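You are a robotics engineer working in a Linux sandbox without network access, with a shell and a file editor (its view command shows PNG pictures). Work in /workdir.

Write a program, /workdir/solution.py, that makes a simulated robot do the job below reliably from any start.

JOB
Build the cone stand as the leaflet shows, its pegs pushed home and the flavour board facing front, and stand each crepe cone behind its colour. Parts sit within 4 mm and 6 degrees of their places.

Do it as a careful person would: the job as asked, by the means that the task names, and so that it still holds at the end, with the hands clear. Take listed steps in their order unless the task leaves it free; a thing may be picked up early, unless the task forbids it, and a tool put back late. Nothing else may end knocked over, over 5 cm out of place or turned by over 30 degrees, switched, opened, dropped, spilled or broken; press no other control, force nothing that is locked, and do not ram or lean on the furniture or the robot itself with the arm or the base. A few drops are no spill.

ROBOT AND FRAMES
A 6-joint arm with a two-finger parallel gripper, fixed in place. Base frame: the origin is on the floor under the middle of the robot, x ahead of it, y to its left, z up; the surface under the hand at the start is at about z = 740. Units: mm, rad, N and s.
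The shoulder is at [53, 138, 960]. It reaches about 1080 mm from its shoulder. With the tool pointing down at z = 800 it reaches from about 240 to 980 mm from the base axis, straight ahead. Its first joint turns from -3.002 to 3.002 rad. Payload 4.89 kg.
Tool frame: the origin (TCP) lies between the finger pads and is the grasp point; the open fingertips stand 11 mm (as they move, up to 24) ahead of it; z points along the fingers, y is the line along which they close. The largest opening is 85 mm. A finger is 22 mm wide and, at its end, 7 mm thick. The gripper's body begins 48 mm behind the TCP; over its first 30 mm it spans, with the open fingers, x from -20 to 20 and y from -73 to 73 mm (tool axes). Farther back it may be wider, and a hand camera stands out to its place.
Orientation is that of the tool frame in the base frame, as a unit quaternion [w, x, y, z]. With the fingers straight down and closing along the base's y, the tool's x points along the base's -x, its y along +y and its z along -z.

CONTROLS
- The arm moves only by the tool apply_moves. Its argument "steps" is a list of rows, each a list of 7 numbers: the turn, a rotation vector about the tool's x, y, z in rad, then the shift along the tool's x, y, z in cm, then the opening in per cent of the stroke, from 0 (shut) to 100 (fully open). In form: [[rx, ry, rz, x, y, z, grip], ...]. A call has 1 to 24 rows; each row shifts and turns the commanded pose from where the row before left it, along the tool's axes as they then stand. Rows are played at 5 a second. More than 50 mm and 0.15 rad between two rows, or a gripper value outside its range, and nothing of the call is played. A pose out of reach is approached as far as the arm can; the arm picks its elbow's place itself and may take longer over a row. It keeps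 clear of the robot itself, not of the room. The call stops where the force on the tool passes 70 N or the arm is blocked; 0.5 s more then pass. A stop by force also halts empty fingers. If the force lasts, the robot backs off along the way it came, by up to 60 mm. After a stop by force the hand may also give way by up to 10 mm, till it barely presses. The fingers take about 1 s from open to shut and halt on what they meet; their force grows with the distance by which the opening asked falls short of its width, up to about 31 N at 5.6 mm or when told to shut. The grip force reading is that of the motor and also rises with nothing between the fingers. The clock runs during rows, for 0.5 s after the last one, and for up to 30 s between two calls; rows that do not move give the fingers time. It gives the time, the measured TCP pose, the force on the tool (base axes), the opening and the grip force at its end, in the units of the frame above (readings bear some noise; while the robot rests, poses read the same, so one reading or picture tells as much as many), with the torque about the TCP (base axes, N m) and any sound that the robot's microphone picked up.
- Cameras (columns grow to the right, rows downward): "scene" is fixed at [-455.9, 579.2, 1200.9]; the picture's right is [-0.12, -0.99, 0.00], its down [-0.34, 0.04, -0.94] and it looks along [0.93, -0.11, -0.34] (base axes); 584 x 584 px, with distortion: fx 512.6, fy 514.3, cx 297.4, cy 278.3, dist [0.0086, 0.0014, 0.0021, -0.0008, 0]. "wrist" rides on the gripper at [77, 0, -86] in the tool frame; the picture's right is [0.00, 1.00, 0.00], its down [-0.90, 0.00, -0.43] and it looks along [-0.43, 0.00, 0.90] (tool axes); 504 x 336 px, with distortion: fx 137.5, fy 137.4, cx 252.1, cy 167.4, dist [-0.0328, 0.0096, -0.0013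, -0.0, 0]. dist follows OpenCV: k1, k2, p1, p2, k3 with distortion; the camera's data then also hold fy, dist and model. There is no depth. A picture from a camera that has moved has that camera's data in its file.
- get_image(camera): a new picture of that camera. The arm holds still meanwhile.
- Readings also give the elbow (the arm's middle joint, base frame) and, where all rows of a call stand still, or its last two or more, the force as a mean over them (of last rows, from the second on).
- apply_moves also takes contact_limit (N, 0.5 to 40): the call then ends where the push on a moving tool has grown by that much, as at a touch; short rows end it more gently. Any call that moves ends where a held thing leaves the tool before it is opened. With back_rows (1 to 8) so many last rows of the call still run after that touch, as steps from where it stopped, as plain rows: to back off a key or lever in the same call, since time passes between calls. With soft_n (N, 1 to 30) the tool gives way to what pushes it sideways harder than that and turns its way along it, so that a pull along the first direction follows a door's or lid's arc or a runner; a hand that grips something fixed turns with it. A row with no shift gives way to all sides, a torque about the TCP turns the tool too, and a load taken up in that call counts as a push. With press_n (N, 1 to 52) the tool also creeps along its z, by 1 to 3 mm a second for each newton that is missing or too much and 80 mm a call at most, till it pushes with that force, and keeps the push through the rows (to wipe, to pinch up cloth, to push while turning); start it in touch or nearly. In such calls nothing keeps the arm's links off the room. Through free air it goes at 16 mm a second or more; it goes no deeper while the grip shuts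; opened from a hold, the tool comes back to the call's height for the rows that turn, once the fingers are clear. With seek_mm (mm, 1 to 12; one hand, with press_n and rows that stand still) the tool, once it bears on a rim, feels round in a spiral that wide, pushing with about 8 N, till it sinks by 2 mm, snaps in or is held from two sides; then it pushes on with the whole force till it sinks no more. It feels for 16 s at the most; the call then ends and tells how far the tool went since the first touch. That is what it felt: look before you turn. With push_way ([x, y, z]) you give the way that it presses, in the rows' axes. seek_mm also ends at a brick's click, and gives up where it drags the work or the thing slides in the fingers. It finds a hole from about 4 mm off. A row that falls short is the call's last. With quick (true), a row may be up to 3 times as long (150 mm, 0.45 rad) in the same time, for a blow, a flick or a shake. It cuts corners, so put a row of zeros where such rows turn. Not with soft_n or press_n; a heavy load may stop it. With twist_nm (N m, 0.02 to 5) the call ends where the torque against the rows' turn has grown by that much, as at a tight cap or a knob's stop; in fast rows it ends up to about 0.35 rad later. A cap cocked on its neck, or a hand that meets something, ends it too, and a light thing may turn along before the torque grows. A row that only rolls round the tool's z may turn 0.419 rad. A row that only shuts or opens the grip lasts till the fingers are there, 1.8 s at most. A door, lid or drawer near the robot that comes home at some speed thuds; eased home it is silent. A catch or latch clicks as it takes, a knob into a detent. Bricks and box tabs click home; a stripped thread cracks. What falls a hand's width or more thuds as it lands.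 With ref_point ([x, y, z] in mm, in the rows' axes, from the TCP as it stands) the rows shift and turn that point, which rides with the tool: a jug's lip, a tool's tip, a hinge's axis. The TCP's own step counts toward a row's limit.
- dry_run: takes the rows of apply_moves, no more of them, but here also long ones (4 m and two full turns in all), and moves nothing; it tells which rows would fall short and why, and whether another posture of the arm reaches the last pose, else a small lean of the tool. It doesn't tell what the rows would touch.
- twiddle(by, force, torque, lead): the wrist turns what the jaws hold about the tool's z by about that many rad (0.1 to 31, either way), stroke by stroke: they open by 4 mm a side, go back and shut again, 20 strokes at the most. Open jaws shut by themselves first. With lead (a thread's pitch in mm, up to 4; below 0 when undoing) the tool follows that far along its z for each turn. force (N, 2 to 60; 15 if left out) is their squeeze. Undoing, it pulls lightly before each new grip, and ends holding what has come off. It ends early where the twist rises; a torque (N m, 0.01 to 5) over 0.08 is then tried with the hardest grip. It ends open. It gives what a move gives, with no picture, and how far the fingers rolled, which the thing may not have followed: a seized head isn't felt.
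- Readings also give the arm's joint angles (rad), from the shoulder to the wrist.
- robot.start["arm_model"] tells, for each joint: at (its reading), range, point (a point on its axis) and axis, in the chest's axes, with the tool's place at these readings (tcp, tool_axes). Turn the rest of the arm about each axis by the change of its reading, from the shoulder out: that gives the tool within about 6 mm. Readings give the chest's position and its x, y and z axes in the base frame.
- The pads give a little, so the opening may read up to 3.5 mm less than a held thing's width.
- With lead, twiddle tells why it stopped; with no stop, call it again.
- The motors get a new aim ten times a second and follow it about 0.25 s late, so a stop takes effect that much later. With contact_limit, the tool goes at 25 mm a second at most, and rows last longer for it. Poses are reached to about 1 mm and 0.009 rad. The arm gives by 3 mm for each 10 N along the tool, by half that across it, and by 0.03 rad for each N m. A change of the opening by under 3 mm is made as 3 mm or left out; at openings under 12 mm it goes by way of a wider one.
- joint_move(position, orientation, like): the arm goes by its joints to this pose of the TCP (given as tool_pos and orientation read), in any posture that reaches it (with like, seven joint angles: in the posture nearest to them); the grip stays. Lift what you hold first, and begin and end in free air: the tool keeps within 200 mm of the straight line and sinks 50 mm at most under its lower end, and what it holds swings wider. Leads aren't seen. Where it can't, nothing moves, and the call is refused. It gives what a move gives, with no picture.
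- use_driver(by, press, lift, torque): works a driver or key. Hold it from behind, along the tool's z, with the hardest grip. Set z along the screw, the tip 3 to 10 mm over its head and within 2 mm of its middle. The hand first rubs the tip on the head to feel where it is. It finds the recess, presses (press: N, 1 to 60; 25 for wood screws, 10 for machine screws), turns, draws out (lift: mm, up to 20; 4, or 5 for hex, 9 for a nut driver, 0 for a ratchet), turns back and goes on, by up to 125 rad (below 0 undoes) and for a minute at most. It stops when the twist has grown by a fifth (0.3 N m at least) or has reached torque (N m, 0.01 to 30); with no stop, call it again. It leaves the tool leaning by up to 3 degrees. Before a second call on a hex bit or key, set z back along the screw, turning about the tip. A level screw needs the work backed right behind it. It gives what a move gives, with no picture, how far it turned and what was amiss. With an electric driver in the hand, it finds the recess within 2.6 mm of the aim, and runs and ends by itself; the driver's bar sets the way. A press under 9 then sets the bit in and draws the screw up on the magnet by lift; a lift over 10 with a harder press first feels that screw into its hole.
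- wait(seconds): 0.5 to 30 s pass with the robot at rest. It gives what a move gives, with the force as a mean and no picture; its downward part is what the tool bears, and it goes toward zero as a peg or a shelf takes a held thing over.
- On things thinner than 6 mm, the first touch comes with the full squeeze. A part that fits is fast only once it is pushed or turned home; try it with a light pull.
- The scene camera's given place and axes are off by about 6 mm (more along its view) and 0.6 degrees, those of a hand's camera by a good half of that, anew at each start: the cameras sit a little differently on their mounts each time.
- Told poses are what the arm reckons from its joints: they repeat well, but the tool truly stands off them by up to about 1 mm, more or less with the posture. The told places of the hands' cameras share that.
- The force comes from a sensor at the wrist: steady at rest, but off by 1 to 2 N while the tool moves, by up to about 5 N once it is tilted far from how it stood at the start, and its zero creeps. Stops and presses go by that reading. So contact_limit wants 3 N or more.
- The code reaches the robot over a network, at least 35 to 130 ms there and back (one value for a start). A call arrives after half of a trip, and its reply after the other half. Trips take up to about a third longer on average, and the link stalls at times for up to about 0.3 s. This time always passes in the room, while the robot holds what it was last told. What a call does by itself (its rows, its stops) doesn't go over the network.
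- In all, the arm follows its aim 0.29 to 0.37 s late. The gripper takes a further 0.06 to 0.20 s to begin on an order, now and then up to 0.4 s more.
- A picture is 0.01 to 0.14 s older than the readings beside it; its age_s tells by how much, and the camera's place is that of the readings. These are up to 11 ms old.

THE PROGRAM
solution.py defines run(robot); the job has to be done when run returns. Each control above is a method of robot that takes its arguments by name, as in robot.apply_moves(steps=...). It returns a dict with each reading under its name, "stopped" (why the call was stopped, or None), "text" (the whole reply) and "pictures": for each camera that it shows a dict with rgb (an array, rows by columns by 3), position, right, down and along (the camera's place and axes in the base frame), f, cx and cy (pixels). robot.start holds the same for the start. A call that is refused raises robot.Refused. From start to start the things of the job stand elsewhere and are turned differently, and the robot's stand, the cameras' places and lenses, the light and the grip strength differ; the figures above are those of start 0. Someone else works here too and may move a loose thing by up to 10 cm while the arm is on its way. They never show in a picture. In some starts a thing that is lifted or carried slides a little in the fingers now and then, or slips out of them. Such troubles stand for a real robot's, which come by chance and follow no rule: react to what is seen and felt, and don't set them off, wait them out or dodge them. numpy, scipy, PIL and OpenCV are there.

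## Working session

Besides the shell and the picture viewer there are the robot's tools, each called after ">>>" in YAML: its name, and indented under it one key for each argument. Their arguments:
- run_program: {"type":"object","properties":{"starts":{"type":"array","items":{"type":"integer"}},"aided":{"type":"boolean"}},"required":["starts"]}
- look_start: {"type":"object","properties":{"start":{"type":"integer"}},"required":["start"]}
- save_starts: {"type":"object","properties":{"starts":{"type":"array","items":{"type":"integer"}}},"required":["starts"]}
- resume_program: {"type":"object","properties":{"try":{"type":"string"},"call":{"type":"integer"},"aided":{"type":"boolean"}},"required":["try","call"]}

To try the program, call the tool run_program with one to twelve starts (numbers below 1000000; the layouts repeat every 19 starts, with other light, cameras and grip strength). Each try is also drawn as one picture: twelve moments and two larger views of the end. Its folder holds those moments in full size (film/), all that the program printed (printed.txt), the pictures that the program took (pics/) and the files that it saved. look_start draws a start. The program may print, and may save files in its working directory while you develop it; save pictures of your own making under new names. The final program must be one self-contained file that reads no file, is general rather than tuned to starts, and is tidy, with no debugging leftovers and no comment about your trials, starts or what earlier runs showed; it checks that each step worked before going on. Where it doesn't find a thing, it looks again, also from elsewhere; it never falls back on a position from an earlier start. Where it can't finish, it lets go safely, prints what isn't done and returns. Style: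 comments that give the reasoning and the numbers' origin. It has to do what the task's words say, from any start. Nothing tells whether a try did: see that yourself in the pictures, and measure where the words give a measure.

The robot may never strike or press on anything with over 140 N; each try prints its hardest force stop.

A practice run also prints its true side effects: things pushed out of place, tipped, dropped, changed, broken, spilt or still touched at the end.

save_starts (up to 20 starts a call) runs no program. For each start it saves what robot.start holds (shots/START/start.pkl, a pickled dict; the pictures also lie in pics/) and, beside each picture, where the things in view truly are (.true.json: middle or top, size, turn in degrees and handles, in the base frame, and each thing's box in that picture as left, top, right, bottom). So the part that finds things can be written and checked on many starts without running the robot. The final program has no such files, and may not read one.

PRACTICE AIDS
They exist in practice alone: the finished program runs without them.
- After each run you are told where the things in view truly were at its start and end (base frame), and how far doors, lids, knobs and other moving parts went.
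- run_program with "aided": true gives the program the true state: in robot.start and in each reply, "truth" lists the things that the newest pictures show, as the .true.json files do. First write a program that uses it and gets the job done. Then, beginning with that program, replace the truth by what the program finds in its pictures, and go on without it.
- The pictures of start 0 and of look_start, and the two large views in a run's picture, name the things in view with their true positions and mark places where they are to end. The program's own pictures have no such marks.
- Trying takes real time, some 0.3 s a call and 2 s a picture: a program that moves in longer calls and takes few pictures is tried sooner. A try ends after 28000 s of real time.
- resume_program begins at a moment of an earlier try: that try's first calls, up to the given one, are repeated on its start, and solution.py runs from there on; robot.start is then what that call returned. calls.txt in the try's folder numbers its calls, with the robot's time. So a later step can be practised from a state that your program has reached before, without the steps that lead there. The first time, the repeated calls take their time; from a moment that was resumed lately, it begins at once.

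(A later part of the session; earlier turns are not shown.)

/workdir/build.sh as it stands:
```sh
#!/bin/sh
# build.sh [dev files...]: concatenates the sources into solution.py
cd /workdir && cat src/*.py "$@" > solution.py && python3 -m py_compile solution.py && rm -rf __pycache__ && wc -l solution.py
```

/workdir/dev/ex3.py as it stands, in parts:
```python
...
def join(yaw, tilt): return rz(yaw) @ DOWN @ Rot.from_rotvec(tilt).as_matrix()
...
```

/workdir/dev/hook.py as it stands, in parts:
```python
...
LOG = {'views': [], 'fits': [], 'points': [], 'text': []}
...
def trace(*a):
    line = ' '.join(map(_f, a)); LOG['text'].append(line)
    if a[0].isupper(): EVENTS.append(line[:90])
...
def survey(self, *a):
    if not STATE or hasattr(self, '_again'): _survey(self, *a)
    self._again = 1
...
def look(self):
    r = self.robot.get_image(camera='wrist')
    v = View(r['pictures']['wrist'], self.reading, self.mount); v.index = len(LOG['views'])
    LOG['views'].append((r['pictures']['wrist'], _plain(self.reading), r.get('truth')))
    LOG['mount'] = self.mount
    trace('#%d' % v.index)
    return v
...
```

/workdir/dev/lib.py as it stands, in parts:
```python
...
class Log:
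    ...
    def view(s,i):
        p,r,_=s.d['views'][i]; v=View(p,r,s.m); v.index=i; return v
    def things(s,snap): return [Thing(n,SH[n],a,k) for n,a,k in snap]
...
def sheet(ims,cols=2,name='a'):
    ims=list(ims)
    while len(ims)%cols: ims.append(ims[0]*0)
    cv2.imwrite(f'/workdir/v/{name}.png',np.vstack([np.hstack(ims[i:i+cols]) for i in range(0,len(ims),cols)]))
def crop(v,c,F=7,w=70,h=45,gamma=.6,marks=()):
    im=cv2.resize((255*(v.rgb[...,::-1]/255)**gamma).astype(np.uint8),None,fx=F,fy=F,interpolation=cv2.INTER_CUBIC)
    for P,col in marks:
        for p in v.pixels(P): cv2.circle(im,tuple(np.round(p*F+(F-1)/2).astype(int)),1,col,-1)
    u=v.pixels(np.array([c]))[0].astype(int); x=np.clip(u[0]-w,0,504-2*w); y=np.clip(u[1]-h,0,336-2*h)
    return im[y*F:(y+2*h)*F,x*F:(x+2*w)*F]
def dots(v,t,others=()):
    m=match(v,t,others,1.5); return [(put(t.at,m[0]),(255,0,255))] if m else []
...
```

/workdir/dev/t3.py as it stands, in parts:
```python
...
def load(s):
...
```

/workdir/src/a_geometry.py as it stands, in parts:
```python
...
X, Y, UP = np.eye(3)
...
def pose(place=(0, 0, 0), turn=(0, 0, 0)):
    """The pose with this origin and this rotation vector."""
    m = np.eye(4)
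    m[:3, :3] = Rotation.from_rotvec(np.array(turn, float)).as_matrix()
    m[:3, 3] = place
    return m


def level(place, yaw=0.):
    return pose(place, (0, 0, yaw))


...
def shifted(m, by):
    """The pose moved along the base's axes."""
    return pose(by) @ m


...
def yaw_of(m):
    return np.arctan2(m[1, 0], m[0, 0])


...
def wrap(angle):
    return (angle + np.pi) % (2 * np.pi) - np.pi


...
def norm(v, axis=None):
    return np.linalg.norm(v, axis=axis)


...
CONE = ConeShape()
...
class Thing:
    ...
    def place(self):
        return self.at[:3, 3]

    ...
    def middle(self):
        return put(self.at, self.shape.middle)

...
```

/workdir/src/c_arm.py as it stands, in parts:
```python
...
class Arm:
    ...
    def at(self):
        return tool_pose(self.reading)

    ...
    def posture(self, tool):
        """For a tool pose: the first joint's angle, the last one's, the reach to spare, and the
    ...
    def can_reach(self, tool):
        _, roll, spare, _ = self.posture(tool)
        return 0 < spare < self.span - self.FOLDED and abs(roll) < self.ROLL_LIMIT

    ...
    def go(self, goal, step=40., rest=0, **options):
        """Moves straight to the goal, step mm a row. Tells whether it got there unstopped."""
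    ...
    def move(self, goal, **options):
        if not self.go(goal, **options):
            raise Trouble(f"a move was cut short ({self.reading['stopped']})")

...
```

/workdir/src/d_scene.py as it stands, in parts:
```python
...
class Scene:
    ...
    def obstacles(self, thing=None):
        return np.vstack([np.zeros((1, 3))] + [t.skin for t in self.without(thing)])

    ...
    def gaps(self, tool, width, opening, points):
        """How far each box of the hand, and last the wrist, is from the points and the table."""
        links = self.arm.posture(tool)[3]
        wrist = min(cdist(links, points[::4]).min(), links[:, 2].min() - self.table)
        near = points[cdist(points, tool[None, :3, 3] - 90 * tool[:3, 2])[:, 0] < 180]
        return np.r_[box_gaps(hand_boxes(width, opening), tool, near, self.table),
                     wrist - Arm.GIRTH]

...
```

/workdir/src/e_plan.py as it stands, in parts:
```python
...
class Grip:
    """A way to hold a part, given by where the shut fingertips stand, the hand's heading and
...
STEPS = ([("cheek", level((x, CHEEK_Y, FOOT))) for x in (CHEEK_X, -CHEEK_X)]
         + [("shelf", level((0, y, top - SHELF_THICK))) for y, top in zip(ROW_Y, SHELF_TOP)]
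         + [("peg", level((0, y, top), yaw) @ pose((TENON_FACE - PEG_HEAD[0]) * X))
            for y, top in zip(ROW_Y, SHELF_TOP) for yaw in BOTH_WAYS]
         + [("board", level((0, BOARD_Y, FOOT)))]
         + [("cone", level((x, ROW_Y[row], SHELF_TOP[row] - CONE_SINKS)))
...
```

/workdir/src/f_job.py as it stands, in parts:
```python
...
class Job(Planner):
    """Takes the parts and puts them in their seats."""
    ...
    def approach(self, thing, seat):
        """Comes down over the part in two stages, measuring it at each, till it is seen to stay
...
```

```bash
cd /workdir && python3 - <<'E'
import pickle
L=pickle.load(open('runs/024_start0/log.pkl','rb'))
v=L['views'][-1]
print(v[0].keys())
for t in v[2]:
    if 'crepe' in t['name']: print(t)
print(v[1]['text'])
E
sed -n 30,50p runs/024_start0/calls.txt | cut -c1-200
```

```text
dict_keys(['position', 'right', 'down', 'along', 'f', 'cx', 'cy', 'fy', 'dist', 'model', 'age_s', 'rgb'])
{'name': 'red crepe cone', 'centre': [842.0, 290.0, 812.0], 'size': [51.0, 51.0, 139.0], 'yaw': -45.0, 'tilt': 0, 'foot_top_z': [743.0, 882.0]}
{'name': 'yellow crepe cone', 'centre': [841.0, 184.0, 813.0], 'size': [51.0, 51.0, 139.0], 'yaw': -45.0, 'tilt': 0, 'foot_top_z': [744.0, 883.0]}
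{'name': 'brown crepe cone', 'centre': [736.0, 288.0, 813.0], 'size': [51.0, 51.0, 139.0], 'yaw': -45.0, 'tilt': 0, 'foot_top_z': [743.0, 882.0]}
{'name': 'red crepe cone', 'centre': [895.0, 237.0, 812.0], 'size': [51.0, 51.0, 139.0], 'yaw': -46.0, 'tilt': 0, 'foot_top_z': [743.0, 882.0]}
{'name': 'yellow crepe cone', 'centre': [788.0, 236.0, 814.0], 'size': [51.0, 51.0, 139.0], 'yaw': -45.0, 'tilt': 0, 'foot_top_z': [745.0, 884.0]}
{'name': 'brown crepe cone', 'centre': [790.0, 341.0, 813.0], 'size': [51.0, 51.0, 139.0], 'yaw': -16.0, 'tilt': 0, 'foot_top_z': [743.0, 883.0]}
time_s: 164.8
tool_pos: [894.8, 233.9, 904.6]
orientation: [-0.044, 0.706, 0.706, 0.044]
contact_force: [-0.1, 0.0, -1.1]
mean force: [-0.24, -0.02, -1.05]
torque: [0.02, -0.02, 0.01]
width: 47.9
gripper_force: 0.0
joint angles: [0.084, 1.007, 0.0, 0.675, 1.693, 1.447, 1.655]
elbow: [417.0, 37.0, 1187.0]
chest position: [-0.2, 0.0, 960.1]
chest axes: [[1.0, 0.0, 0.0], [0.0, 1.0, 0.0], [0.0, 0.0, 1.0]]
30 76.3 s wait
31 77.3 s wait
32 78.4 s wait
33 78.4 s get_image
34 79.7 s apply_moves
35 81.4 s apply_moves
36 83.2 s apply_moves
37 83.2 s get_image
38 84.9 s apply_moves
39 84.9 s get_image
40 87.0 s apply_moves
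41 90.1 s apply_moves
42 91.1 s wait
43 92.2 s wait
44 93.2 s wait
45 93.3 s get_image
46 94.9 s apply_moves
47 96.2 s apply_moves
48 97.7 s apply_moves
49 99.6 s apply_moves
50 99.6 s get_image
```

```bash
cd /workdir && cat > dev/ex7.py <<'E'

def build(self):
    self.survey(); arm = self.arm; R = arm.robot
    def series(start, ask, n, dz=.11, pics=0):
        t0 = R.apply_moves(steps=[[0, 0, 0, 0, 0, 0, start / .85]])['time_s']
        r = R.apply_moves(steps=[[0, 0, 0, 0, 0, -dz / 10, ask / .85]]); out = [r]
        for i in range(pics): LOG.setdefault('burst', []).append(R.get_image(camera='wrist')['pictures']['wrist']['rgb'])
        for i in range(n): out.append(R.wait(seconds=.5))
        arm.reading = R.apply_moves(steps=[[0, 0, 0, 0, 0, dz / 10, 70 / .85]]); arm.opening = 70; R.wait(seconds=.5)
        return ' '.join('%.2f:%.1f/%.1f' % (r['time_s'] - t0, r['width'], r['gripper_force']) for r in out)
    thing = [t for t in self.loose if t.name == 'shelf'][0]
    grip, back = self.approach(thing, STEPS[2][1]); tool = thing.at @ grip.tool @ pose(-2 * UP)
    arm.move(tool, step=8); arm.grip(0); arm.grip(85)
    for ask in (55.8, 55.5, 55.2, 54.9, 54.6, 54.3, 54, 53, 52, 50):
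        trace('exp shelf', 67, ask, series(67, ask, 4))
    for start in (60, 64, 68, 72, 76, 80, 85):
        for ask in (54, 53): trace('exp shelf', start, ask, series(start, ask, 2, 1.2))
    arm.aim = arm.at; arm.move(shifted(tool, 60 * UP), step=15)
    cones = sorted([t for t in self.loose if t.name == 'cone'], key=lambda t: norm(t.place[:2]))
    for k, thing in enumerate(cones):
        grip, back = self.approach(thing, STEPS[9][1]); tool = thing.at @ grip.tool
        arm.move(tool, step=8)
        trace('exp cone', k, series(80, 48, 2, 1.2, 28)); arm.aim = arm.at; arm.move(shifted(tool, 60 * UP), step=15)
Job.build = build
E
./build.sh dev/hook.py dev/ex7.py
```

```text
2183 solution.py
```

>>> run_program:
  starts: [0]
  aided: true

```text
start 0: the program ran to its end; ended at 383 s after 440 calls; force stops 0; side effects: stand chocolate broken; picture: runs/027_start0/film.png
truly, at the start (base frame, mm): stand plinth middle [595.0, 458.0, 753.0], turned 132.0 degrees; stand cheek middle [383.0, 641.0, 825.0], turned -38.0 degrees; stand cheek middle [427.0, 607.0, 825.0], turned -38.0 degrees; cone shelf middle [290.0, 471.0, 746.0], turned -49.0 degrees; locking peg middle [198.0, 717.0, 748.0], turned -76.0 degrees; locking peg middle [729.0, 14.0, 748.0], turned -155.0 degrees; red crepe cone middle [841.0, 290.0, 814.0], turned -45.0 degrees; yellow crepe cone middle [840.0, 184.0, 814.0], turned -45.0 degrees; brown crepe cone middle [735.0, 289.0, 814.0], turned -45.0 degrees; cone shelf middle [583.0, 216.0, 746.0], turned -30.0 degrees; locking peg middle [285.0, 656.0, 748.0], turned 143.0 degrees; locking peg middle [750.0, 83.0, 748.0], turned -59.0 degrees; red crepe cone middle [894.0, 238.0, 814.0], turned -45.0 degrees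; yellow crepe cone middle [788.0, 236.0, 814.0], turned -45.0 degrees; brown crepe cone middle [789.0, 342.0, 814.0], turned -45.0 degrees; flavour board middle [342.0, 795.0, 773.0], turned 68.0 degrees
truly, at the end (base frame, mm): stand plinth middle [595.0, 458.0, 753.0], turned 132.0 degrees; stand cheek middle [383.0, 641.0, 825.0], turned -38.0 degrees; stand cheek middle [427.0, 607.0, 825.0], turned -38.0 degrees; cone shelf middle [291.0, 470.0, 746.0], turned -49.0 degrees; locking peg middle [198.0, 717.0, 748.0], turned -76.0 degrees; locking peg middle [729.0, 14.0, 748.0], turned -155.0 degrees; red crepe cone middle [842.0, 290.0, 814.0], turned -45.0 degrees; yellow crepe cone middle [841.0, 184.0, 814.0], turned -45.0 degrees; brown crepe cone middle [736.0, 288.0, 813.0], turned -45.0 degrees; cone shelf middle [583.0, 216.0, 746.0], turned -30.0 degrees; locking peg middle [285.0, 656.0, 748.0], turned 143.0 degrees; locking peg middle [750.0, 83.0, 748.0], turned -59.0 degrees; red crepe cone middle [894.0, 237.0, 814.0], turned -45.0 degrees; yellow crepe cone middle [788.0, 236.0, 814.0], turned -45.0 degrees; brown crepe cone middle [790.0, 342.0, 814.0], turned -45.0 degrees; flavour board middle [342.0, 795.0, 773.0], turned 68.0 degrees
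Not in place: cheek, cheek, shelf, shelf, peg, peg, peg, peg, board, cone, cone, cone, cone, cone, cone.
built 0 cpu 37
```

```bash
cd /workdir && grep -a -o 'exp .*' runs/027_start0/trace.txt
```

```text
exp shelf 67 55.80 1.10:56.4/0.1 2.10:56.4/0.1 3.10:56.4/0.1 4.20:56.4/0.1 5.20:56.4/0.0
exp shelf 67 55.50 1.10:55.9/2.0 2.20:55.9/2.0 3.20:55.9/1.6 4.30:55.9/1.3 5.30:55.9/2.0
exp shelf 67 55.20 1.30:55.9/2.2 2.30:55.9/2.9 3.40:55.9/2.7 4.40:55.9/3.0 5.50:55.9/2.9
exp shelf 67 54.90 1.30:55.9/3.0 2.30:55.9/2.8 3.40:55.9/3.5 4.40:55.9/2.8 5.40:55.9/3.1
exp shelf 67 54.60 1.10:55.9/17.4 2.20:55.9/17.9 3.20:55.9/17.1 4.30:55.9/17.5 5.30:55.9/17.1
exp shelf 67 54.30 1.50:55.9/17.8 2.50:55.9/17.3 3.70:55.9/17.5 4.70:55.9/17.6 5.70:55.9/17.4
exp shelf 67 54 1.50:55.9/17.4 2.60:55.9/17.0 3.60:55.9/17.3 4.70:55.9/17.7 5.70:55.9/17.7
exp shelf 67 53 1.10:55.9/18.0 2.10:55.9/17.3 3.20:55.9/17.7 4.20:55.9/17.1 5.30:55.9/17.7
exp shelf 67 52 1.50:55.9/17.4 2.50:55.9/17.7 3.60:55.9/17.3 4.60:55.9/17.1 5.70:55.9/17.2
exp shelf 67 50 1.90:55.9/30.2 3.00:55.9/30.1 4.00:55.9/29.6 5.10:55.9/29.1 6.10:55.9/29.7
exp shelf 60 54 1.00:55.9/17.4 2.00:55.9/17.8 3.00:55.9/17.3
exp shelf 60 53 1.50:55.9/17.4 2.60:55.9/17.8 3.60:55.9/17.5
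exp shelf 64 54 1.50:55.9/17.7 2.60:55.9/17.5 3.60:55.9/17.7
exp shelf 64 53 0.90:55.9/17.8 2.00:55.9/18.0 3.00:55.9/18.1
exp shelf 68 54 1.60:55.9/17.5 2.60:55.9/17.5 3.70:55.9/17.8
exp shelf 68 53 1.60:55.9/17.7 2.60:55.9/17.7 3.70:55.9/17.7
exp shelf 72 54 1.50:55.9/18.6 2.50:55.9/17.9 3.60:55.9/17.8
exp shelf 72 53 1.50:55.9/17.9 2.60:55.9/18.0 3.60:55.9/18.0
exp shelf 76 54 1.60:55.9/17.2 2.60:55.9/17.1 3.60:55.9/18.2
exp shelf 76 53 1.60:55.9/17.3 2.60:55.9/17.2 3.70:55.9/18.1
exp shelf 80 54 1.50:55.9/17.3 2.60:55.9/17.6 3.60:55.9/17.9
exp shelf 80 53 1.50:55.9/17.3 2.60:55.9/17.2 3.60:55.9/17.2
exp shelf 85 54 1.60:55.9/18.6 2.60:55.9/17.9 3.70:55.9/17.7
exp shelf 85 53 1.60:55.9/18.1 2.60:55.9/18.1 3.70:55.9/18.1
exp cone 0 1.80:46.1/0.1 4.30:47.9/0.0 5.40:47.9/0.1
exp cone 1 1.60:49.1/3.2 4.10:49.1/2.6 5.10:49.1/3.0
exp cone 2 1.50:49.1/2.6 4.00:49.1/3.4 5.10:49.1/3.4
exp cone 3 1.50:49.1/2.9 4.10:49.1/2.4 5.20:49.1/2.5
exp cone 4 1.50:49.6/3.3 4.10:49.6/3.6 5.10:49.6/3.4
exp cone 5 1.50:49.1/2.9 4.20:49.1/3.0 5.20:49.1/2.5
```

```bash
cd /workdir
cat > dev/ex8.py <<'E'

def build(self):
    self.survey(); arm = self.arm; R = arm.robot
    def raw(o, dz=0):
        r = arm.reading = R.apply_moves(steps=[[0, 0, 0, 0, 0, dz / 10, o / .85]]); arm.opening = o
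        return '%.1f:%.1f/%.1f/%+.1f' % (o, r['width'], r['gripper_force'], r['contact_force'][2]) + '!' * bool(r['stopped'])
    cones = sorted([t for t in self.loose if t.name == 'cone'], key=lambda t: norm(t.place[:2]))
    for k, (thing, depths) in enumerate(zip(cones, [(36, 40, 44, 48, 52), (42,), (46,), (50,), (54,), (38,)])):
        grip, back = self.approach(thing, STEPS[9][1])
        for depth in depths:
            tools = [thing.at @ level(0, a) @ Grip(0, 50, (0, 0, CONE.RIM - depth), 0).tool for a in np.arange(48) * np.pi / 24]
            pts = self.obstacles(thing); pts = pts[pts[:, 2] > self.table + 75]
            tool = max([t for t in tools if abs(arm.posture(t)[1]) < 2.9], key=lambda t: min(self.gaps(t, 46, 58, pts)[:8].min(), 8) - .1 * abs(wrap(yaw_of(t) - yaw_of(arm.aim))))
            arm.opening = 58
            if depth == depths[0]: arm.move(shifted(tool, (depth + 15) * UP), step=10)
            ok = arm.go(tool, step=5, contact_limit=3); out = [str(ok), '%.1f' % self.gaps(tool, 46, 58, pts)[:8].min()]
            for o in np.arange(50, 43, -.5):
                out.append(raw(o)); f, w = arm.reading['gripper_force'], arm.width
                if f > 1.5 or arm.reading['stopped']: break
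                raw(55)
            arm.look(); raw(58); arm.aim = arm.at
            trace('exp cone', k, depth, *out)
        arm.move(shifted(tool, 90 * UP), step=15)
Job.build = build
E
./build.sh dev/hook.py dev/ex8.py
```

```text
2183 solution.py
```

>>> run_program:
  starts: [8]
  aided: true

```text
start 8: the program ran to its end; ended at 242 s after 169 calls; force stops 0; side effects: stand chocolate broken; picture: runs/028_start8/film.png
truly, at the start (base frame, mm): stand plinth middle [497.0, 416.0, 753.0], turned -51.0 degrees; stand cheek middle [291.0, 609.0, 825.0], turned -43.0 degrees; stand cheek middle [332.0, 571.0, 825.0], turned -43.0 degrees; cone shelf middle [240.0, 361.0, 746.0], turned -54.0 degrees; locking peg middle [96.0, 553.0, 748.0], turned 121.0 degrees; locking peg middle [631.0, -5.0, 748.0], turned -49.0 degrees; red crepe cone middle [700.0, 226.0, 814.0], turned -46.0 degrees; yellow crepe cone middle [697.0, 120.0, 814.0], turned -46.0 degrees; brown crepe cone middle [594.0, 226.0, 814.0], turned -46.0 degrees; cone shelf middle [482.0, 132.0, 746.0], turned -40.0 degrees; locking peg middle [123.0, 643.0, 748.0], turned 108.0 degrees; locking peg middle [691.0, 11.0, 748.0], turned -36.0 degrees; red crepe cone middle [752.0, 173.0, 814.0], turned -46.0 degrees; yellow crepe cone middle [646.0, 173.0, 814.0], turned -46.0 degrees; brown crepe cone middle [649.0, 279.0, 814.0], turned -46.0 degrees; flavour board middle [276.0, 710.0, 773.0], turned 47.0 degrees
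truly, at the end (base frame, mm): stand plinth middle [497.0, 416.0, 753.0], turned -51.0 degrees; stand cheek middle [291.0, 609.0, 825.0], turned -43.0 degrees; stand cheek middle [332.0, 571.0, 825.0], turned -43.0 degrees; cone shelf middle [240.0, 361.0, 746.0], turned -54.0 degrees; locking peg middle [96.0, 553.0, 748.0], turned 121.0 degrees; locking peg middle [631.0, -5.0, 748.0], turned -49.0 degrees; red crepe cone middle [701.0, 227.0, 814.0], turned -46.0 degrees; yellow crepe cone middle [697.0, 121.0, 814.0], turned -46.0 degrees; brown crepe cone middle [595.0, 227.0, 813.0], turned -46.0 degrees; cone shelf middle [482.0, 132.0, 746.0], turned -40.0 degrees; locking peg middle [123.0, 643.0, 748.0], turned 108.0 degrees; locking peg middle [691.0, 11.0, 748.0], turned -36.0 degrees; red crepe cone middle [752.0, 173.0, 814.0], turned -46.0 degrees; yellow crepe cone middle [646.0, 174.0, 814.0], turned -46.0 degrees; brown crepe cone middle [649.0, 280.0, 814.0], turned -46.0 degrees; flavour board middle [276.0, 710.0, 773.0], turned 47.0 degrees
Not in place: cheek, cheek, shelf, shelf, peg, peg, peg, peg, board, cone, cone, cone, cone, cone, cone.
built 0 cpu 41
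```

```bash
cd /workdir && grep -a -o 'exp .*' runs/028_start8/trace.txt
```

```text
exp cone 0 36 True 9.0 50.0:50.3/0.2/+0.1 49.5:49.5/0.7/+0.5 49.0:49.5/0.3/+0.1 48.5:49.1/1.1/-0.4 48.0:48.8/2.4/-0.4
exp cone 0 40 True 8.9 50.0:49.9/0.5/-0.2 49.5:49.9/0.4/-0.2 49.0:49.1/1.0/-0.4 48.5:49.1/0.5/-0.8 48.0:49.1/1.4/-0.1 47.5:48.8/2.8/-0.4
exp cone 0 44 True 8.9 50.0:50.7/0.1/-0.2 49.5:49.5/0.2/-0.1 49.0:49.1/1.5/-0.2 48.5:49.1/0.6/-0.4 48.0:48.8/2.2/-0.2
exp cone 0 48 True 8.9 50.0:49.9/0.0/+0.0 49.5:49.9/0.2/-0.1 49.0:49.1/0.1/+0.6 48.5:49.1/0.3/-0.3 48.0:48.8/1.2/-0.3 47.5:48.8/2.9/-0.2
exp cone 0 52 True 8.9 50.0:56.6/1.3/-0.1!
exp cone 1 42 True 8.0 50.0:49.9/0.2/+0.2 49.5:49.9/0.0/+0.0 49.0:49.1/0.4/+0.2 48.5:49.1/0.0/-0.2 48.0:49.1/3.0/-0.9!
exp cone 2 46 True 8.8 50.0:49.5/0.4/-0.5 49.5:49.9/0.4/-0.6 49.0:49.1/0.4/-0.1 48.5:49.1/0.8/-0.2 48.0:48.8/1.9/-0.4
exp cone 3 50 True 8.2 50.0:49.5/0.3/-0.1 49.5:49.9/0.4/-0.8 49.0:49.1/0.5/+0.4 48.5:49.1/0.4/+0.2 48.0:48.8/1.6/-0.1
exp cone 4 54 True 8.2 50.0:50.7/2.3/+2.9
exp cone 5 38 True 10.0 50.0:50.3/0.1/+0.2 49.5:49.5/0.2/-0.3 49.0:49.5/0.0/-0.3 48.5:49.1/1.1/+0.0 48.0:49.1/1.7/+0.2
```

```bash
cd /workdir && cat > dev/ex9.py <<'E'

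def build(self):
    import os
    self.survey(); arm = self.arm; R = arm.robot
    def raw(o, dz=0):
        r = arm.reading = R.apply_moves(steps=[[0, 0, 0, 0, 0, dz / 10, o / .85]]); arm.opening = o
        return bool(r['stopped'] or r['gripper_force'] > 10 or r['width'] < o - 1.2)
    cones = sorted([t for t in self.loose if t.name == 'cone'], key=lambda t: norm(t.place[:2]))
    P = [(46, 49.0), (46, 48.6), (46, 48.2), (46, 47.8), (42, 48.6), (42, 48.2)]
    for k, thing in enumerate(cones):
        depth, ask = P[k]
        grip, back = self.approach(thing, STEPS[9][1])
        tools = [thing.at @ level(0, a) @ Grip(0, 50, (0, 0, CONE.RIM - depth), 0).tool for a in np.arange(48) * np.pi / 24]
        pts = self.obstacles(thing); pts = pts[pts[:, 2] > self.table + 75]
        tools = [t for t in tools if arm.can_reach(shifted(t, 70 * UP))]
        if not tools: trace('exp skip'); continue
        tool = max(tools, key=lambda t: min(self.gaps(t, 46, 58, pts)[:8].min(), 8) - .1 * abs(wrap(yaw_of(t) - yaw_of(arm.aim))))
        arm.opening = 58; arm.move(shifted(tool, (depth + 15) * UP), step=10); arm.go(tool, step=5, contact_limit=3)
        out, F = [], []
        for i in range(36):
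            if raw(ask): out.append('FIRE %.1f/%.1f' % (arm.width, arm.reading['gripper_force'])); break
            F.append(arm.reading['gripper_force'])
            if i % 12 == 0:
                s = '%.1f/%.1f' % (arm.width, F[-1])
                try:
                    arm.move(shifted(tool, 55 * UP), step=10, rest=4); arm.look()
                    c = min(LOG['views'][-1][2], key=lambda t: norm((thing.middle - t['centre'])[:2]))
                    s += ' slid %.0f %.1f/%.1f' % (55 + thing.middle[2] - c['centre'][2], arm.width, arm.reading['gripper_force'])
                except Trouble: s += ' lost'
                out.append(s + ';')
                try: arm.move(tool, step=8)
                except Trouble: arm.go(tool, step=8)
            raw(58)
        trace('exp cone', k, depth, ask, 'n', len(F), 'F', np.min(F or [0]), np.mean(F or [0]), np.max(F or [0]), *out)
        raw(58); arm.aim = arm.at; arm.move(shifted(tool, 70 * UP), step=15)
Job.build = build
E
./build.sh dev/hook.py dev/ex9.py
```

```text
2195 solution.py
```

>>> run_program:
  starts: [0,6]
  aided: true

```text
start 0: the program ran to its end; ended at 676 s after 494 calls; force stops 0; side effects: stand chocolate broken; picture: runs/029_start0/film.png
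truly, at the start (base frame, mm): stand plinth middle [595.0, 458.0, 753.0], turned 132.0 degrees; stand cheek middle [383.0, 641.0, 825.0], turned -38.0 degrees; stand cheek middle [427.0, 607.0, 825.0], turned -38.0 degrees; cone shelf middle [290.0, 471.0, 746.0], turned -49.0 degrees; locking peg middle [198.0, 717.0, 748.0], turned -76.0 degrees; locking peg middle [729.0, 14.0, 748.0], turned -155.0 degrees; red crepe cone middle [841.0, 290.0, 814.0], turned -45.0 degrees; yellow crepe cone middle [840.0, 184.0, 814.0], turned -45.0 degrees; brown crepe cone middle [735.0, 289.0, 814.0], turned -45.0 degrees; cone shelf middle [583.0, 216.0, 746.0], turned -30.0 degrees; locking peg middle [285.0, 656.0, 748.0], turned 143.0 degrees; locking peg middle [750.0, 83.0, 748.0], turned -59.0 degrees; red crepe cone middle [894.0, 238.0, 814.0], turned -45.0 degrees; yellow crepe cone middle [788.0, 236.0, 814.0], turned -45.0 degrees; brown crepe cone middle [789.0, 342.0, 814.0], turned -45.0 degrees; flavour board middle [342.0, 795.0, 773.0], turned 68.0 degrees
truly, at the end (base frame, mm): stand plinth middle [595.0, 458.0, 753.0], turned 132.0 degrees; stand cheek middle [383.0, 641.0, 825.0], turned -38.0 degrees; stand cheek middle [427.0, 607.0, 825.0], turned -38.0 degrees; cone shelf middle [290.0, 471.0, 746.0], turned -49.0 degrees; locking peg middle [198.0, 717.0, 748.0], turned -76.0 degrees; locking peg middle [729.0, 14.0, 748.0], turned -155.0 degrees; red crepe cone middle [846.0, 290.0, 814.0], turned -45.0 degrees; yellow crepe cone middle [845.0, 184.0, 814.0], turned -45.0 degrees; brown crepe cone middle [740.0, 289.0, 814.0], turned -45.0 degrees; cone shelf middle [583.0, 216.0, 746.0], turned -30.0 degrees; locking peg middle [285.0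, 656.0, 748.0], turned 143.0 degrees; locking peg middle [750.0, 83.0, 748.0], turned -59.0 degrees; red crepe cone middle [899.0, 238.0, 814.0], turned -45.0 degrees; yellow crepe cone middle [792.0, 237.0, 814.0], turned -45.0 degrees; brown crepe cone middle [794.0, 343.0, 813.0], turned -45.0 degrees; flavour board middle [342.0, 795.0, 773.0], turned 68.0 degrees
Not in place: cheek, cheek, shelf, shelf, peg, peg, peg, peg, board, cone, cone, cone, cone, cone, cone.
built 0 cpu 33

start 6: the program ran to its end; ended at 586 s after 419 calls; force stops 0; side effects: stand strawberry broken; stand chocolate broken; picture: runs/029_start6/film.png
truly, at the start (base frame, mm): stand plinth middle [468.0, 443.0, 753.0], turned -32.0 degrees; stand cheek middle [219.0, 607.0, 825.0], turned -42.0 degrees; stand cheek middle [261.0, 570.0, 825.0], turned -42.0 degrees; cone shelf middle [211.0, 420.0, 746.0], turned -43.0 degrees; locking peg middle [9.0, 591.0, 748.0], turned -36.0 degrees; locking peg middle [576.0, 170.0, 748.0], turned 114.0 degrees; red crepe cone middle [737.0, 280.0, 814.0], turned -45.0 degrees; yellow crepe cone middle [735.0, 174.0, 814.0], turned -45.0 degrees; brown crepe cone middle [631.0, 279.0, 814.0], turned -45.0 degrees; cone shelf middle [448.0, 188.0, 746.0], turned -49.0 degrees; locking peg middle [119.0, 605.0, 748.0], turned -139.0 degrees; locking peg middle [644.0, 102.0, 748.0], turned -70.0 degrees; red crepe cone middle [789.0, 227.0, 814.0], turned -45.0 degrees; yellow crepe cone middle [683.0, 227.0, 814.0], turned -45.0 degrees; brown crepe cone middle [685.0, 333.0, 814.0], turned -45.0 degrees; flavour board middle [244.0, 767.0, 773.0], turned 50.0 degrees
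truly, at the end (base frame, mm): stand plinth middle [468.0, 443.0, 753.0], turned -32.0 degrees; stand cheek middle [219.0, 607.0, 825.0], turned -42.0 degrees; stand cheek middle [261.0, 570.0, 825.0], turned -42.0 degrees; cone shelf middle [211.0, 420.0, 746.0], turned -43.0 degrees; locking peg middle [9.0, 591.0, 748.0], turned -36.0 degrees; locking peg middle [576.0, 170.0, 748.0], turned 114.0 degrees; red crepe cone middle [737.0, 282.0, 814.0], turned -45.0 degrees; yellow crepe cone middle [736.0, 176.0, 814.0], turned -45.0 degrees; brown crepe cone middle [631.0, 281.0, 814.0], turned -45.0 degrees; cone shelf middle [448.0, 188.0, 746.0], turned -49.0 degrees; locking peg middle [119.0, 605.0, 748.0], turned -139.0 degrees; locking peg middle [644.0, 102.0, 748.0], turned -70.0 degrees; red crepe cone middle [790.0, 229.0, 813.0], turned -45.0 degrees; yellow crepe cone middle [684.0, 228.0, 814.0], turned -45.0 degrees; brown crepe cone middle [685.0, 334.0, 812.0], turned -45.0 degrees; flavour board middle [244.0, 767.0, 773.0], turned 50.0 degrees
Not in place: cheek, cheek, shelf, shelf, peg, peg, peg, peg, board, cone, cone, cone, cone, cone, cone.
built 0 cpu 31
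```

```bash
cd /workdir && grep -a -h -o 'exp .*' runs/029_start*/trace.txt
```

```text
exp cone 0 46 49.00 n 36 F 0.000 0.075 0.50 49.6/0.5 slid 12 49.6/0.6; 49.1/0.0 slid 20 49.6/0.5; 49.1/0.1 slid 16 49.6/0.2;
exp cone 1 46 48.60 n 36 F 0.100 1.38 2.10 49.1/2.0 slid -0 49.1/1.3; 49.6/1.2 slid 1 49.6/1.0; 49.1/2.0 slid 1 49.1/1.0;
exp cone 2 46 48.20 n 36 F 0.70 1.50 2.00 48.8/1.3 slid 1 49.1/1.0; 49.1/1.3 slid -0 49.1/1.2; 49.1/1.5 slid 1 49.1/1.3;
exp cone 3 46 47.80 n 3 F 2.80 3.03 3.50 48.8/2.8 slid -0 48.8/2.6; FIRE 49.6/1.3
exp cone 4 42 48.60 n 36 F 0.100 1.07 2.00 49.1/0.6 slid 1 49.1/0.7; 49.6/1.6 slid 1 49.1/0.3; 49.6/1.4 slid -0 49.1/0.5;
exp cone 5 42 48.20 n 36 F 0.70 1.45 2.20 49.1/0.7 slid 2 49.1/0.7; 49.1/1.5 slid 1 49.1/0.3; 49.1/1.0 slid 1 49.1/0.7;
exp cone 0 46 49.00 n 36 F 0.000 0.078 0.20 49.3/0.1 slid 15 49.5/0.4; 49.5/0.1 slid 27 49.5/0.9; 49.5/0.0 slid 27 49.5/0.2;
exp cone 1 46 48.60 n 36 F 0.40 1.09 2.40 49.3/1.0 slid 2 49.3/1.1; 49.5/0.8 slid 15 49.5/0.9; 49.5/0.5 slid 16 49.5/0.8;
exp cone 2 46 48.20 n 36 F 0.80 1.77 3.30 48.8/1.3 slid 1 48.8/1.5; 48.8/2.1 slid 2 48.8/2.2; 48.8/1.6 slid 2 48.8/1.7;
exp cone 3 46 47.80 n 2 F 1.80 2.65 3.50 48.8/1.8 slid 1 48.8/2.3; FIRE 47.5/0.1
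exp cone 4 42 48.60 n 36 F 0.60 1.51 2.20 49.3/1.4 slid 1 49.3/1.9; 49.5/1.5 slid 1 49.3/0.4; 49.3/1.8 slid 2 49.3/1.5;
exp cone 5 42 48.20 n 2 F 1.90 2.20 2.50 49.3/1.9 slid 2 49.3/1.9; FIRE 46.4/27.0
```

```bash
cd /workdir
cat dev/p.sh dev/sub.py; grep -a -n 'point' runs/017_start5/trace.txt | tail -16 | cut -c1-80; grep -a -n -A42 '== point 14' runs/017_start5/trace.txt | cut -c1-230
```

```text
#!/bin/sh
# p.sh RUN [from-point [to-point]]
f=$(ls -d /workdir/runs/$1*/ | head -1)trace.txt
awk -v a="${2:--1}" -v b="${3:-999}" 'BEGIN{p=-1} /== point/{match($0,/point [0-9]+/); p=substr($0,RSTART+6,RLENGTH-6)+0} p>=a&&p<=b' $f | cut -c1-200
def sub(f,a,b):
    f='/workdir/src/'+[x for x in __import__('os').listdir('/workdir/src') if x[0]==f][0]
    s=open(f).read(); assert s.count(a)==1,(f,a,s.count(a)); open(f,'w').write(s.replace(a,b))
249:== point 11 cone call 429 t 780.80
267:== point 12 cone call 453 t 819.00
283:== point 13 cone call 476 t 857.70
301:== point 14 cone call 502 t 899.50
327:== point 15 cone call 537 t 958.10
336:== point 16 cone call 559 t 1039.70
339:== point 17 cone call 561 t 1072.60
342:== point 18 cone call 563 t 1104.00
345:== point 19 cone call 565 t 1136.20
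348:== point 20 cone call 567 t 1169.80
351:== point 21 cone call 569 t 1203.60
354:== point 22 cone call 573 t 1240.50
357:== point 23 cone call 576 t 1272.30
360:== point 24 cone call 579 t 1305.20
363:== point 25 cone call 582 t 1337.50
366:== point 26 end call 583 t 1370.70
301:== point 14 cone call 502 t 899.50
302-plan cone 0.30 0.000 [-0.0 0.0 -1.0] 0
303-#115 spot cone 0.89 [1.4 0.2 0.0]
304-#116 spot cone 0.87 [-0.4 -1.5 0.0]
305-gripped 49.30 3.80 [0.1 1.9 -0.3]
306-lifted 49.30 [0.6 1.3 -1.4]
307-#117 held 0.88 [0.9 0.0 0.5] [0.021 -0.003 0.000] [0.6 -0.0 1.3]
308-#118 held 0.87 [-1.4 -0.4 0.8] [-0.013 0.036 0.002] [-0.8 -0.4 2.1]
309-stand 0.65 [0.090 0.060 0.152] -0.000
310-#119 held 0.90 [-0.5 0.1 0.6] [0.000 -0.001 0.007] [-1.3 -0.3 2.7]
311-stand 0.62 [-0.1 -0.6 0.9] 0.000
312-#120 held 0.89 [0.269 -0.012 -0.330] [-0.000 0.000 0.003] [-1.0 -0.3 2.4]
313-stand 0.63 [0.312 0.375 -0.084] -0.001
314-#121 held 0.84 [0.5 -0.3 -0.6] [-0.013 0.020 -0.001] [-0.4 -0.6 1.7]
315-poke False -26.70 [0.3 0.9 0.1] [-0.030 -0.020 0.000]
316-after [0.5 0.3 -0.5] [0.3 0.9 0.1] [-0.160 0.050 0.030]
317-#122 stand 0.51 [0.045 0.273 -0.411] -0.002
318-sits 0.88 [1.0 1.4 0.6] 0.010
319-#123 #124 #125 #126 stand 0.65 [-0.343 0.024 -0.455] 0.001
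320-sits 0.71 [-0.2 0.4 -3.7] 0.016
321-sits 0.85 [0.7 0.6 0.4] 0.027
322-sits 0.87 [0.471 0.377 0.106] 0.017
323-sits 0.82 [3.8 -0.1 -3.5] 0.054
324-UNBUILD cone
325-sits 0.90 [0.4 0.6 0.4] 0.019
326-sits 0.85 [0.5 -0.7 -0.3] 0.032
327-== point 15 cone call 537 t 958.10
328-searching cone [504.9 509.1 845.9]
329-#127 #128 #129 #130 stand 0.63 [0.341 0.163 -0.103] -0.000
330-locate cone [78.3 79.8 673.8 383.6 787.1 -0.6 0.0 -0.8] [69.8 80.1 567.1 489.8 809.0 -0.6 0.0 -0.8] [69.7 80.2 488.3 578.9 844.7 -0.4 -0.0 -0.9]
331-#131 #132 #133 #134 stand 0.63 [0.1 -0.5 0.0] 0.004
332-locate cone [71.1 71.9 580.8 440.5 797.0 -0.7 -0.0 0.7] [69.4 71.5 581.2 432.4 782.0 -0.9 0.0 0.5] [66.0 74.8 580.3 437.2 807.2 -0.2 -0.0 1.0]
333-found [580.8 440.5 797.0] [-0.7 -0.0 0.7] truth (544.00 455.00 846.00) 0
334-plan cone inf None None 19
335-TROUBLE cone no grip on the cone is within reach [710.7 372.8 901.0]
336-== point 16 cone call 559 t 1039.70
337-plan cone inf None None 19
338-TROUBLE cone no grip on the cone is within reach [710.3 373.7 991.2]
339-== point 17 cone call 561 t 1072.60
340-plan cone inf None None 19
341-TROUBLE cone no grip on the cone is within reach [710.0 373.8 1080.7]
342-== point 18 cone call 563 t 1104.00
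343-plan cone inf None None 19
```

```bash
cd /workdir && cat dev/lib.py dev/t9.py dev/t7.py dev/res.py dev/t6.py; grep -a -n -B14 -A10 'is missing' runs/017_start3/trace.txt | cut -c1-200
```

```text
import pickle, time, glob, sys
def trace(*a): print(*a)
for f in sorted(glob.glob('/workdir/src/*.py')): exec(compile(open(f).read(),f,'exec'))
np.set_printoptions(suppress=True,precision=2,linewidth=200)
def truth_of(L):
    tr={}
    for l in L:
        for t in l[2]['truth']: tr[t['name'],tuple(t['centre'])]=t
    return list(tr.values())
def draw(view,things,f=3,others=None,gamma=1):
    im=cv2.resize((255*(view.rgb[...,::-1]/255)**gamma).astype(np.uint8),None,fx=f,fy=f,interpolation=cv2.INTER_CUBIC)
    for t in things:
        m=match(view,t,others or things,1.5)
        if m:
            for p in view.pixels(put(t.at,m[0])): cv2.circle(im,tuple(np.round((p*f+(f-1)/2)*8).astype(int)),7,(255,0,255),-1,8,3)
    return im
SH={'plinth':PLINTH,'cheek':CHEEK,'shelf':SHELF,'peg':PEG,'board':BOARD,'cone':CONE,'rack':RACK,'holder':HOLDER,'tray':TRAY,'leaflet':LEAFLET}
class Log:
    def __init__(s,run):
        s.d=pickle.load(open(glob.glob(f'/workdir/runs/{run}*/log.pkl')[0],'rb')); s.m=Mount(); s.m.__dict__.update(s.d['mount']); s.fits=s.d['fits']
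    def view(s,i):
        p,r,_=s.d['views'][i]; v=View(p,r,s.m); v.index=i; return v
    def things(s,snap): return [Thing(n,SH[n],a,k) for n,a,k in snap]
    def of(s,i): return [f for f in s.fits if f['views']==[i]]
    def show(s,i,f=2,gamma=.7,last=2):
        v=s.view(i); fs=s.of(i)
        if not fs: return draw(v,[],f,gamma=gamma)
        th=[]
        if any(x['frame'] is not None for x in fs) or fs[0]['end'][0][0]=='plinth':
            for x in fs: th+=s.things(x['end'])
        else: th=s.things(max(fs,key=lambda x:x['q'])['end'])
        im=draw(v,th,f,th+s.things(fs[-1]['others']),gamma); cv2.putText(im,str(i),(5,25),0,1,(0,255,255),2); return im
def sheet(ims,cols=2,name='a'):
    ims=list(ims)
    while len(ims)%cols: ims.append(ims[0]*0)
    cv2.imwrite(f'/workdir/v/{name}.png',np.vstack([np.hstack(ims[i:i+cols]) for i in range(0,len(ims),cols)]))
def crop(v,c,F=7,w=70,h=45,gamma=.6,marks=()):
    im=cv2.resize((255*(v.rgb[...,::-1]/255)**gamma).astype(np.uint8),None,fx=F,fy=F,interpolation=cv2.INTER_CUBIC)
    for P,col in marks:
        for p in v.pixels(P): cv2.circle(im,tuple(np.round(p*F+(F-1)/2).astype(int)),1,col,-1)
    u=v.pixels(np.array([c]))[0].astype(int); x=np.clip(u[0]-w,0,504-2*w); y=np.clip(u[1]-h,0,336-2*h)
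    return im[y*F:(y+2*h)*F,x*F:(x+2*w)*F]
def dots(v,t,others=()):
    m=match(v,t,others,1.5); return [(put(t.at,m[0]),(255,0,255))] if m else []
class Fake:
    Refused=KeyError
    def __init__(s,start): s.start=start
def replay(run,start=None):
    """A Job whose survey has been run on a log's first pictures."""
    L=Log(run); n=run.split('start')[1]
    job=Job(Fake(pickle.load(open(f'/workdir/shots/{int(n)%19}/start.pkl','rb'))))
    it=iter(range(999))
    def look_from(goal):
        p,r,_=L.d['views'][next(it)]; job.arm.reading=r; job.arm.aim=job.arm.at; return View(p,r,job.arm.mount)
    job.look_from=look_from
    job.survey(); return job,L
# t9.py RUN x y z F w h views... : crops round a point
exec(open('/workdir/dev/lib.py').read())
L=Log(sys.argv[1]); c=np.array(list(map(float,sys.argv[2:5]))); F,w,h=map(int,sys.argv[5:8])
ims=[]
for i in map(int,sys.argv[8:]):
    im=crop(L.view(i),c,F=F,w=w,h=h,gamma=.8).copy(); cv2.putText(im,str(i),(5,22),0,.7,(0,255,255),2); ims.append(im)
sheet(ims,4)
exec(open('/workdir/dev/lib.py').read())
L=Log(sys.argv[1]); ims=[]
for i in map(int,sys.argv[2:]):
    v=L.view(i); f=L.of(i)[0]; t=L.things(f['start'])[0]
    ims.append(crop(v,t.middle,F=7,w=32,h=28,marks=dots(v,t,[t])))
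sheet(ims,3)
import pickle,glob,sys,base64
f=glob.glob(f'/workdir/runs/{sys.argv[1]}*/log.pkl')[0]
p=pickle.load(open(f,'rb'))['points'][int(sys.argv[2])]
open('/workdir/dev/state.py','w').write('\nSTATE = pickle.loads(base64.b64decode(%r))\n'%base64.b64encode(pickle.dumps(p)))
print(f.split('/')[-2],'call',p['call'],p['tag'])
exec(open('/workdir/dev/lib.py').read())
t0=time.time()
job,L=replay(sys.argv[1]); print('survey',time.time()-t0)
cv2.imwrite('/workdir/v/a.png',np.hstack([job.ground.bare[240:,200:560]*255,job.ground.room(job.things)[240:,200:560].clip(0,255)]))
for step,(name,seat) in enumerate(STEPS):
    t0=time.time()
    thing=min([t for t in job.loose if t.name==name],key=lambda t:norm(t.place-(job.plinth.at@seat)[:3,3]))
    try: grip=job.plan(thing,seat)
    except Trouble as e: print(e); grip=GRIPS[name][0]
    job.loose.remove(thing); job.held,job.grip,job.hold=thing,grip,inv(grip.tool)
    s,stop=job.destination(seat)
    if s is not None:
        off=pose(13.5*UP,LEAN) if name=='board' else np.eye(4)
        print('    gaps seat',job.gaps(job.plinth.at@s@off@grip.tool,grip.width,grip.width+6,job.obstacles()).round(),'take',job.gaps(thing.at@grip.tool,grip.width,grip.opening,job.obstacles()).round(), '%.1fs'%(time.time()-t0))
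    else: print('STOP',stop[:3,3])
    thing.at=job.plinth.at@seat; job.built.append(thing); job.held=None
24-discover cheek 0.29 [351.9 498.5 743.7]
25-discover cheek 0.27 [393.2 543.7 743.7]
26-discover cheek 0.26 [316.8 536.3 743.7]
27-#18 #19 #20 #21 #22 #23 #24 discover cheek 0.49 [367.4 517.4 743.7]
28-discover cheek 0.50 [328.9 557.1 743.7]
29-discover cheek 0.26 [334.3 483.7 743.7]
30-discover cheek 0.23 [311.6 539.4 743.7]
31-discover cheek 0.30 [366.5 591.2 743.7]
32-== point 0 cheek call 50 t 123.70
33-#25 #26 #27 #28 #29 #30 #31 discover cheek 0.53 [368.0 517.2 743.7]
34-discover cheek 0.50 [329.5 557.2 743.7]
35-discover cheek 0.24 [255.3 395.6 743.7]
36-discover cheek 0.20 [229.4 420.0 743.7]
37-discover cheek 0.30 [343.9 309.6 743.7]
38:TROUBLE cheek a cheek is missing [753.7 200.5 1099.5]
39-== point 1 cheek call 66 t 180.30
40-plan cheek -0.000 0 [-0.0 0.0 -1.0] 0
41-#32 spot cheek 0.79 [2.6 0.2 0.0]
42-#33 spot cheek 0.76 [-0.6 -0.0 0.0]
43-gripped 25.80 35.40 [0.8 -0.2 0.3]
44-lifted 25.80 [0.8 -0.5 -1.4]
45-#34 held 0.66 [-0.5 0.1 1.1] [0.001 0.005 0.000] [-0.7 0.1 1.1]
46-#35 held 0.69 [-0.083 0.046 -0.118] [0.002 -0.001 0.000] [-0.8 0.2 0.9]
47-stand 0.71 [0.7 -0.5 -0.2] 0.002
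48-#36 held 0.69 [-0.095 -0.130 -0.019] [-0.003 0.000 0.002] [-0.9 0.0 0.9]
```

```bash
cd /workdir && dev/p.sh 017_start3 -1 -1 | head -24; python3 - <<'E'
exec(open('/workdir/dev/lib.py').read())
L=Log('017_start3')
print([ (t['name'],t['centre'],t['yaw']) for t in L.d['views'][2][2] if 'cheek' in t['name']])
f=[f for f in L.fits if f['end'][0][0]=='cheek'][0]
th=L.things(f['end'])
f2=[f for f in L.fits if f['end'][0][0]=='cheek'][1]; th+=L.things(f2['end'])
ims=[crop(L.view(i),th[0].middle,F=3,w=60,h=55,gamma=.8,marks=dots(L.view(i),th[0],th)+dots(L.view(i),th[1],th)) for i in (0,1,2,3,4,5,6,33)]
sheet(ims,4)
E
```

```text
#0 #1 #2 #3 #4 #5 #6 #7 #8 #9 #10 calibration (0.90 0.69)
discover shelf 0.48 [305.5 360.5 739.7]
discover shelf 0.64 [536.2 129.7 739.7]
discover cheek 0.49 [368.0 517.0 743.7]
discover cheek 0.49 [329.2 556.7 743.7]
discover cheek 0.21 [256.2 396.5 743.7]
discover cheek 0.36 [281.7 416.9 743.7]
discover cheek 0.19 [229.5 420.6 743.7]
discover board 0.66 [341.5 703.4 743.7]
discover peg 0.60 [683.4 93.5 739.7]
discover peg 0.76 [82.3 538.1 739.7]
discover peg 0.63 [189.3 518.6 739.7]
discover peg 0.61 [572.4 6.4 739.7]
discover cone 0.78 [763.0 132.0 744.2]
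discover cone 0.71 [811.8 77.9 744.2]
discover cone 0.79 [869.0 128.8 744.2]
discover cone 0.83 [768.3 238.4 744.2]
discover cone 0.80 [819.0 182.8 744.2]
discover cone 0.84 [713.3 186.0 744.2]
#11 #12 #13 #14 #15 #16 #17 discover shelf 0.58 [305.8 361.1 739.7]
discover shelf 0.64 [536.4 130.0 739.7]
discover cheek 0.49 [367.4 517.7 743.7]
discover cheek 0.47 [328.8 557.1 743.7]
discover cheek 0.29 [351.9 498.5 743.7]
[('stand cheek', [333.0, 558.0, 825.0], -47.0), ('stand cheek', [371.0, 517.0, 825.0], -47.0)]
```

View /workdir/v/a.png

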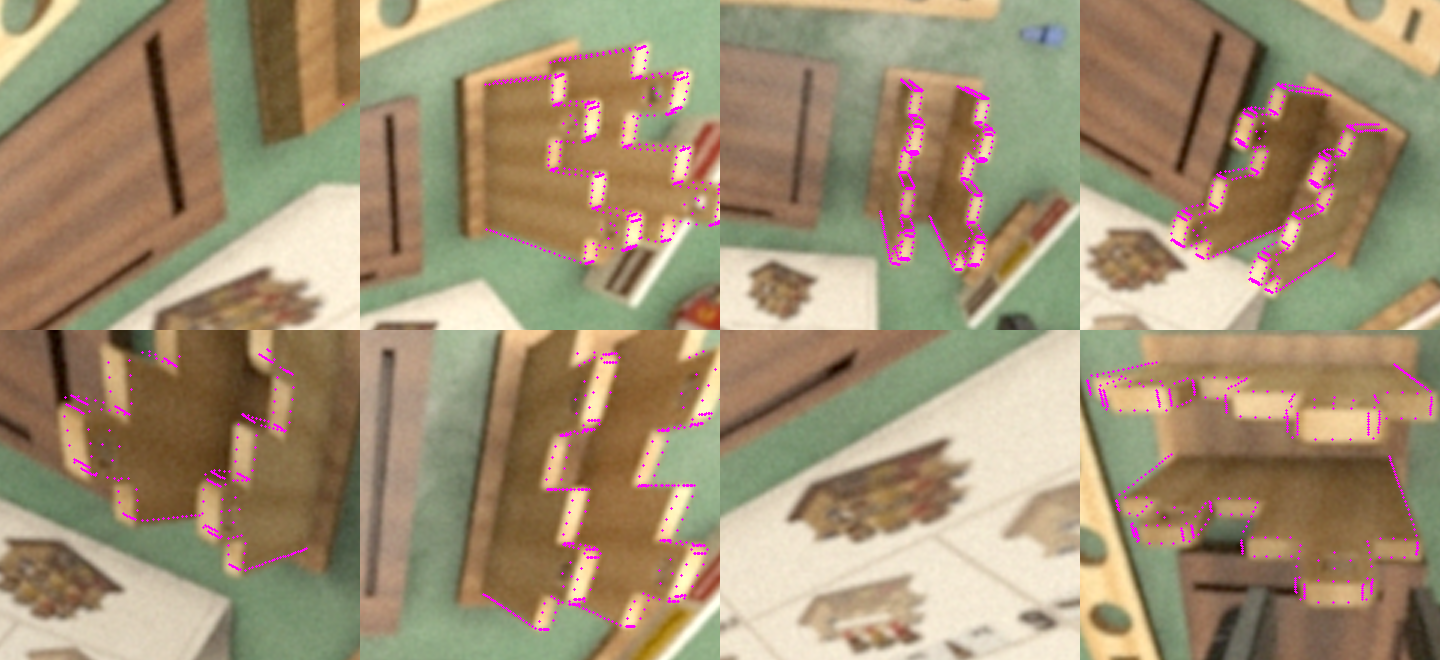

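```bash
cd /workdir && python3 - <<'E'
exec(open('/workdir/dev/lib.py').read())
L=Log('017_start5')
fs=[f for f in L.fits if f['views']==[127,128,129,130] and f['end'][0][0]=='cone']
for f in fs: t=L.things(f['end'])[0]; print(round(f['q'],2),t.middle,t.at[2,:3])
t=L.things(max(fs,key=lambda f:f['q'])['end'])[0]
ims=[crop(L.view(i),np.array([600,450,800]),F=3,w=110,h=80,gamma=.8,marks=dots(L.view(i),t,[t])) for i in (127,128,129,130)]
sheet(ims,2)
E
```

```text
0.59 [502.21 584.13 798.91] [0.36 0.22 0.91]
0.63 [494.59 621.31 789.5 ] [ 0.41 -0.44  0.8 ]
0.7 [488.32 578.89 844.67] [-0.36 -0.16 -0.92]
0.49 [508.72 614.46 797.74] [-0.64  0.46  0.61]
0.7 [567.07 489.81 809.02] [-0.55 -0.22 -0.8 ]
0.78 [673.84 383.57 787.12] [ 0.56  0.26 -0.79]
0.62 [509.91 591.93 815.82] [-0.46  0.43 -0.78]
0.66 [496.48 586.81 783.86] [-0.9  -0.15  0.4 ]
0.57 [583.08 492.1  806.38] [0.28 0.27 0.92]
0.57 [496.64 592.53 797.96] [ 0.95  0.1  -0.29]
```

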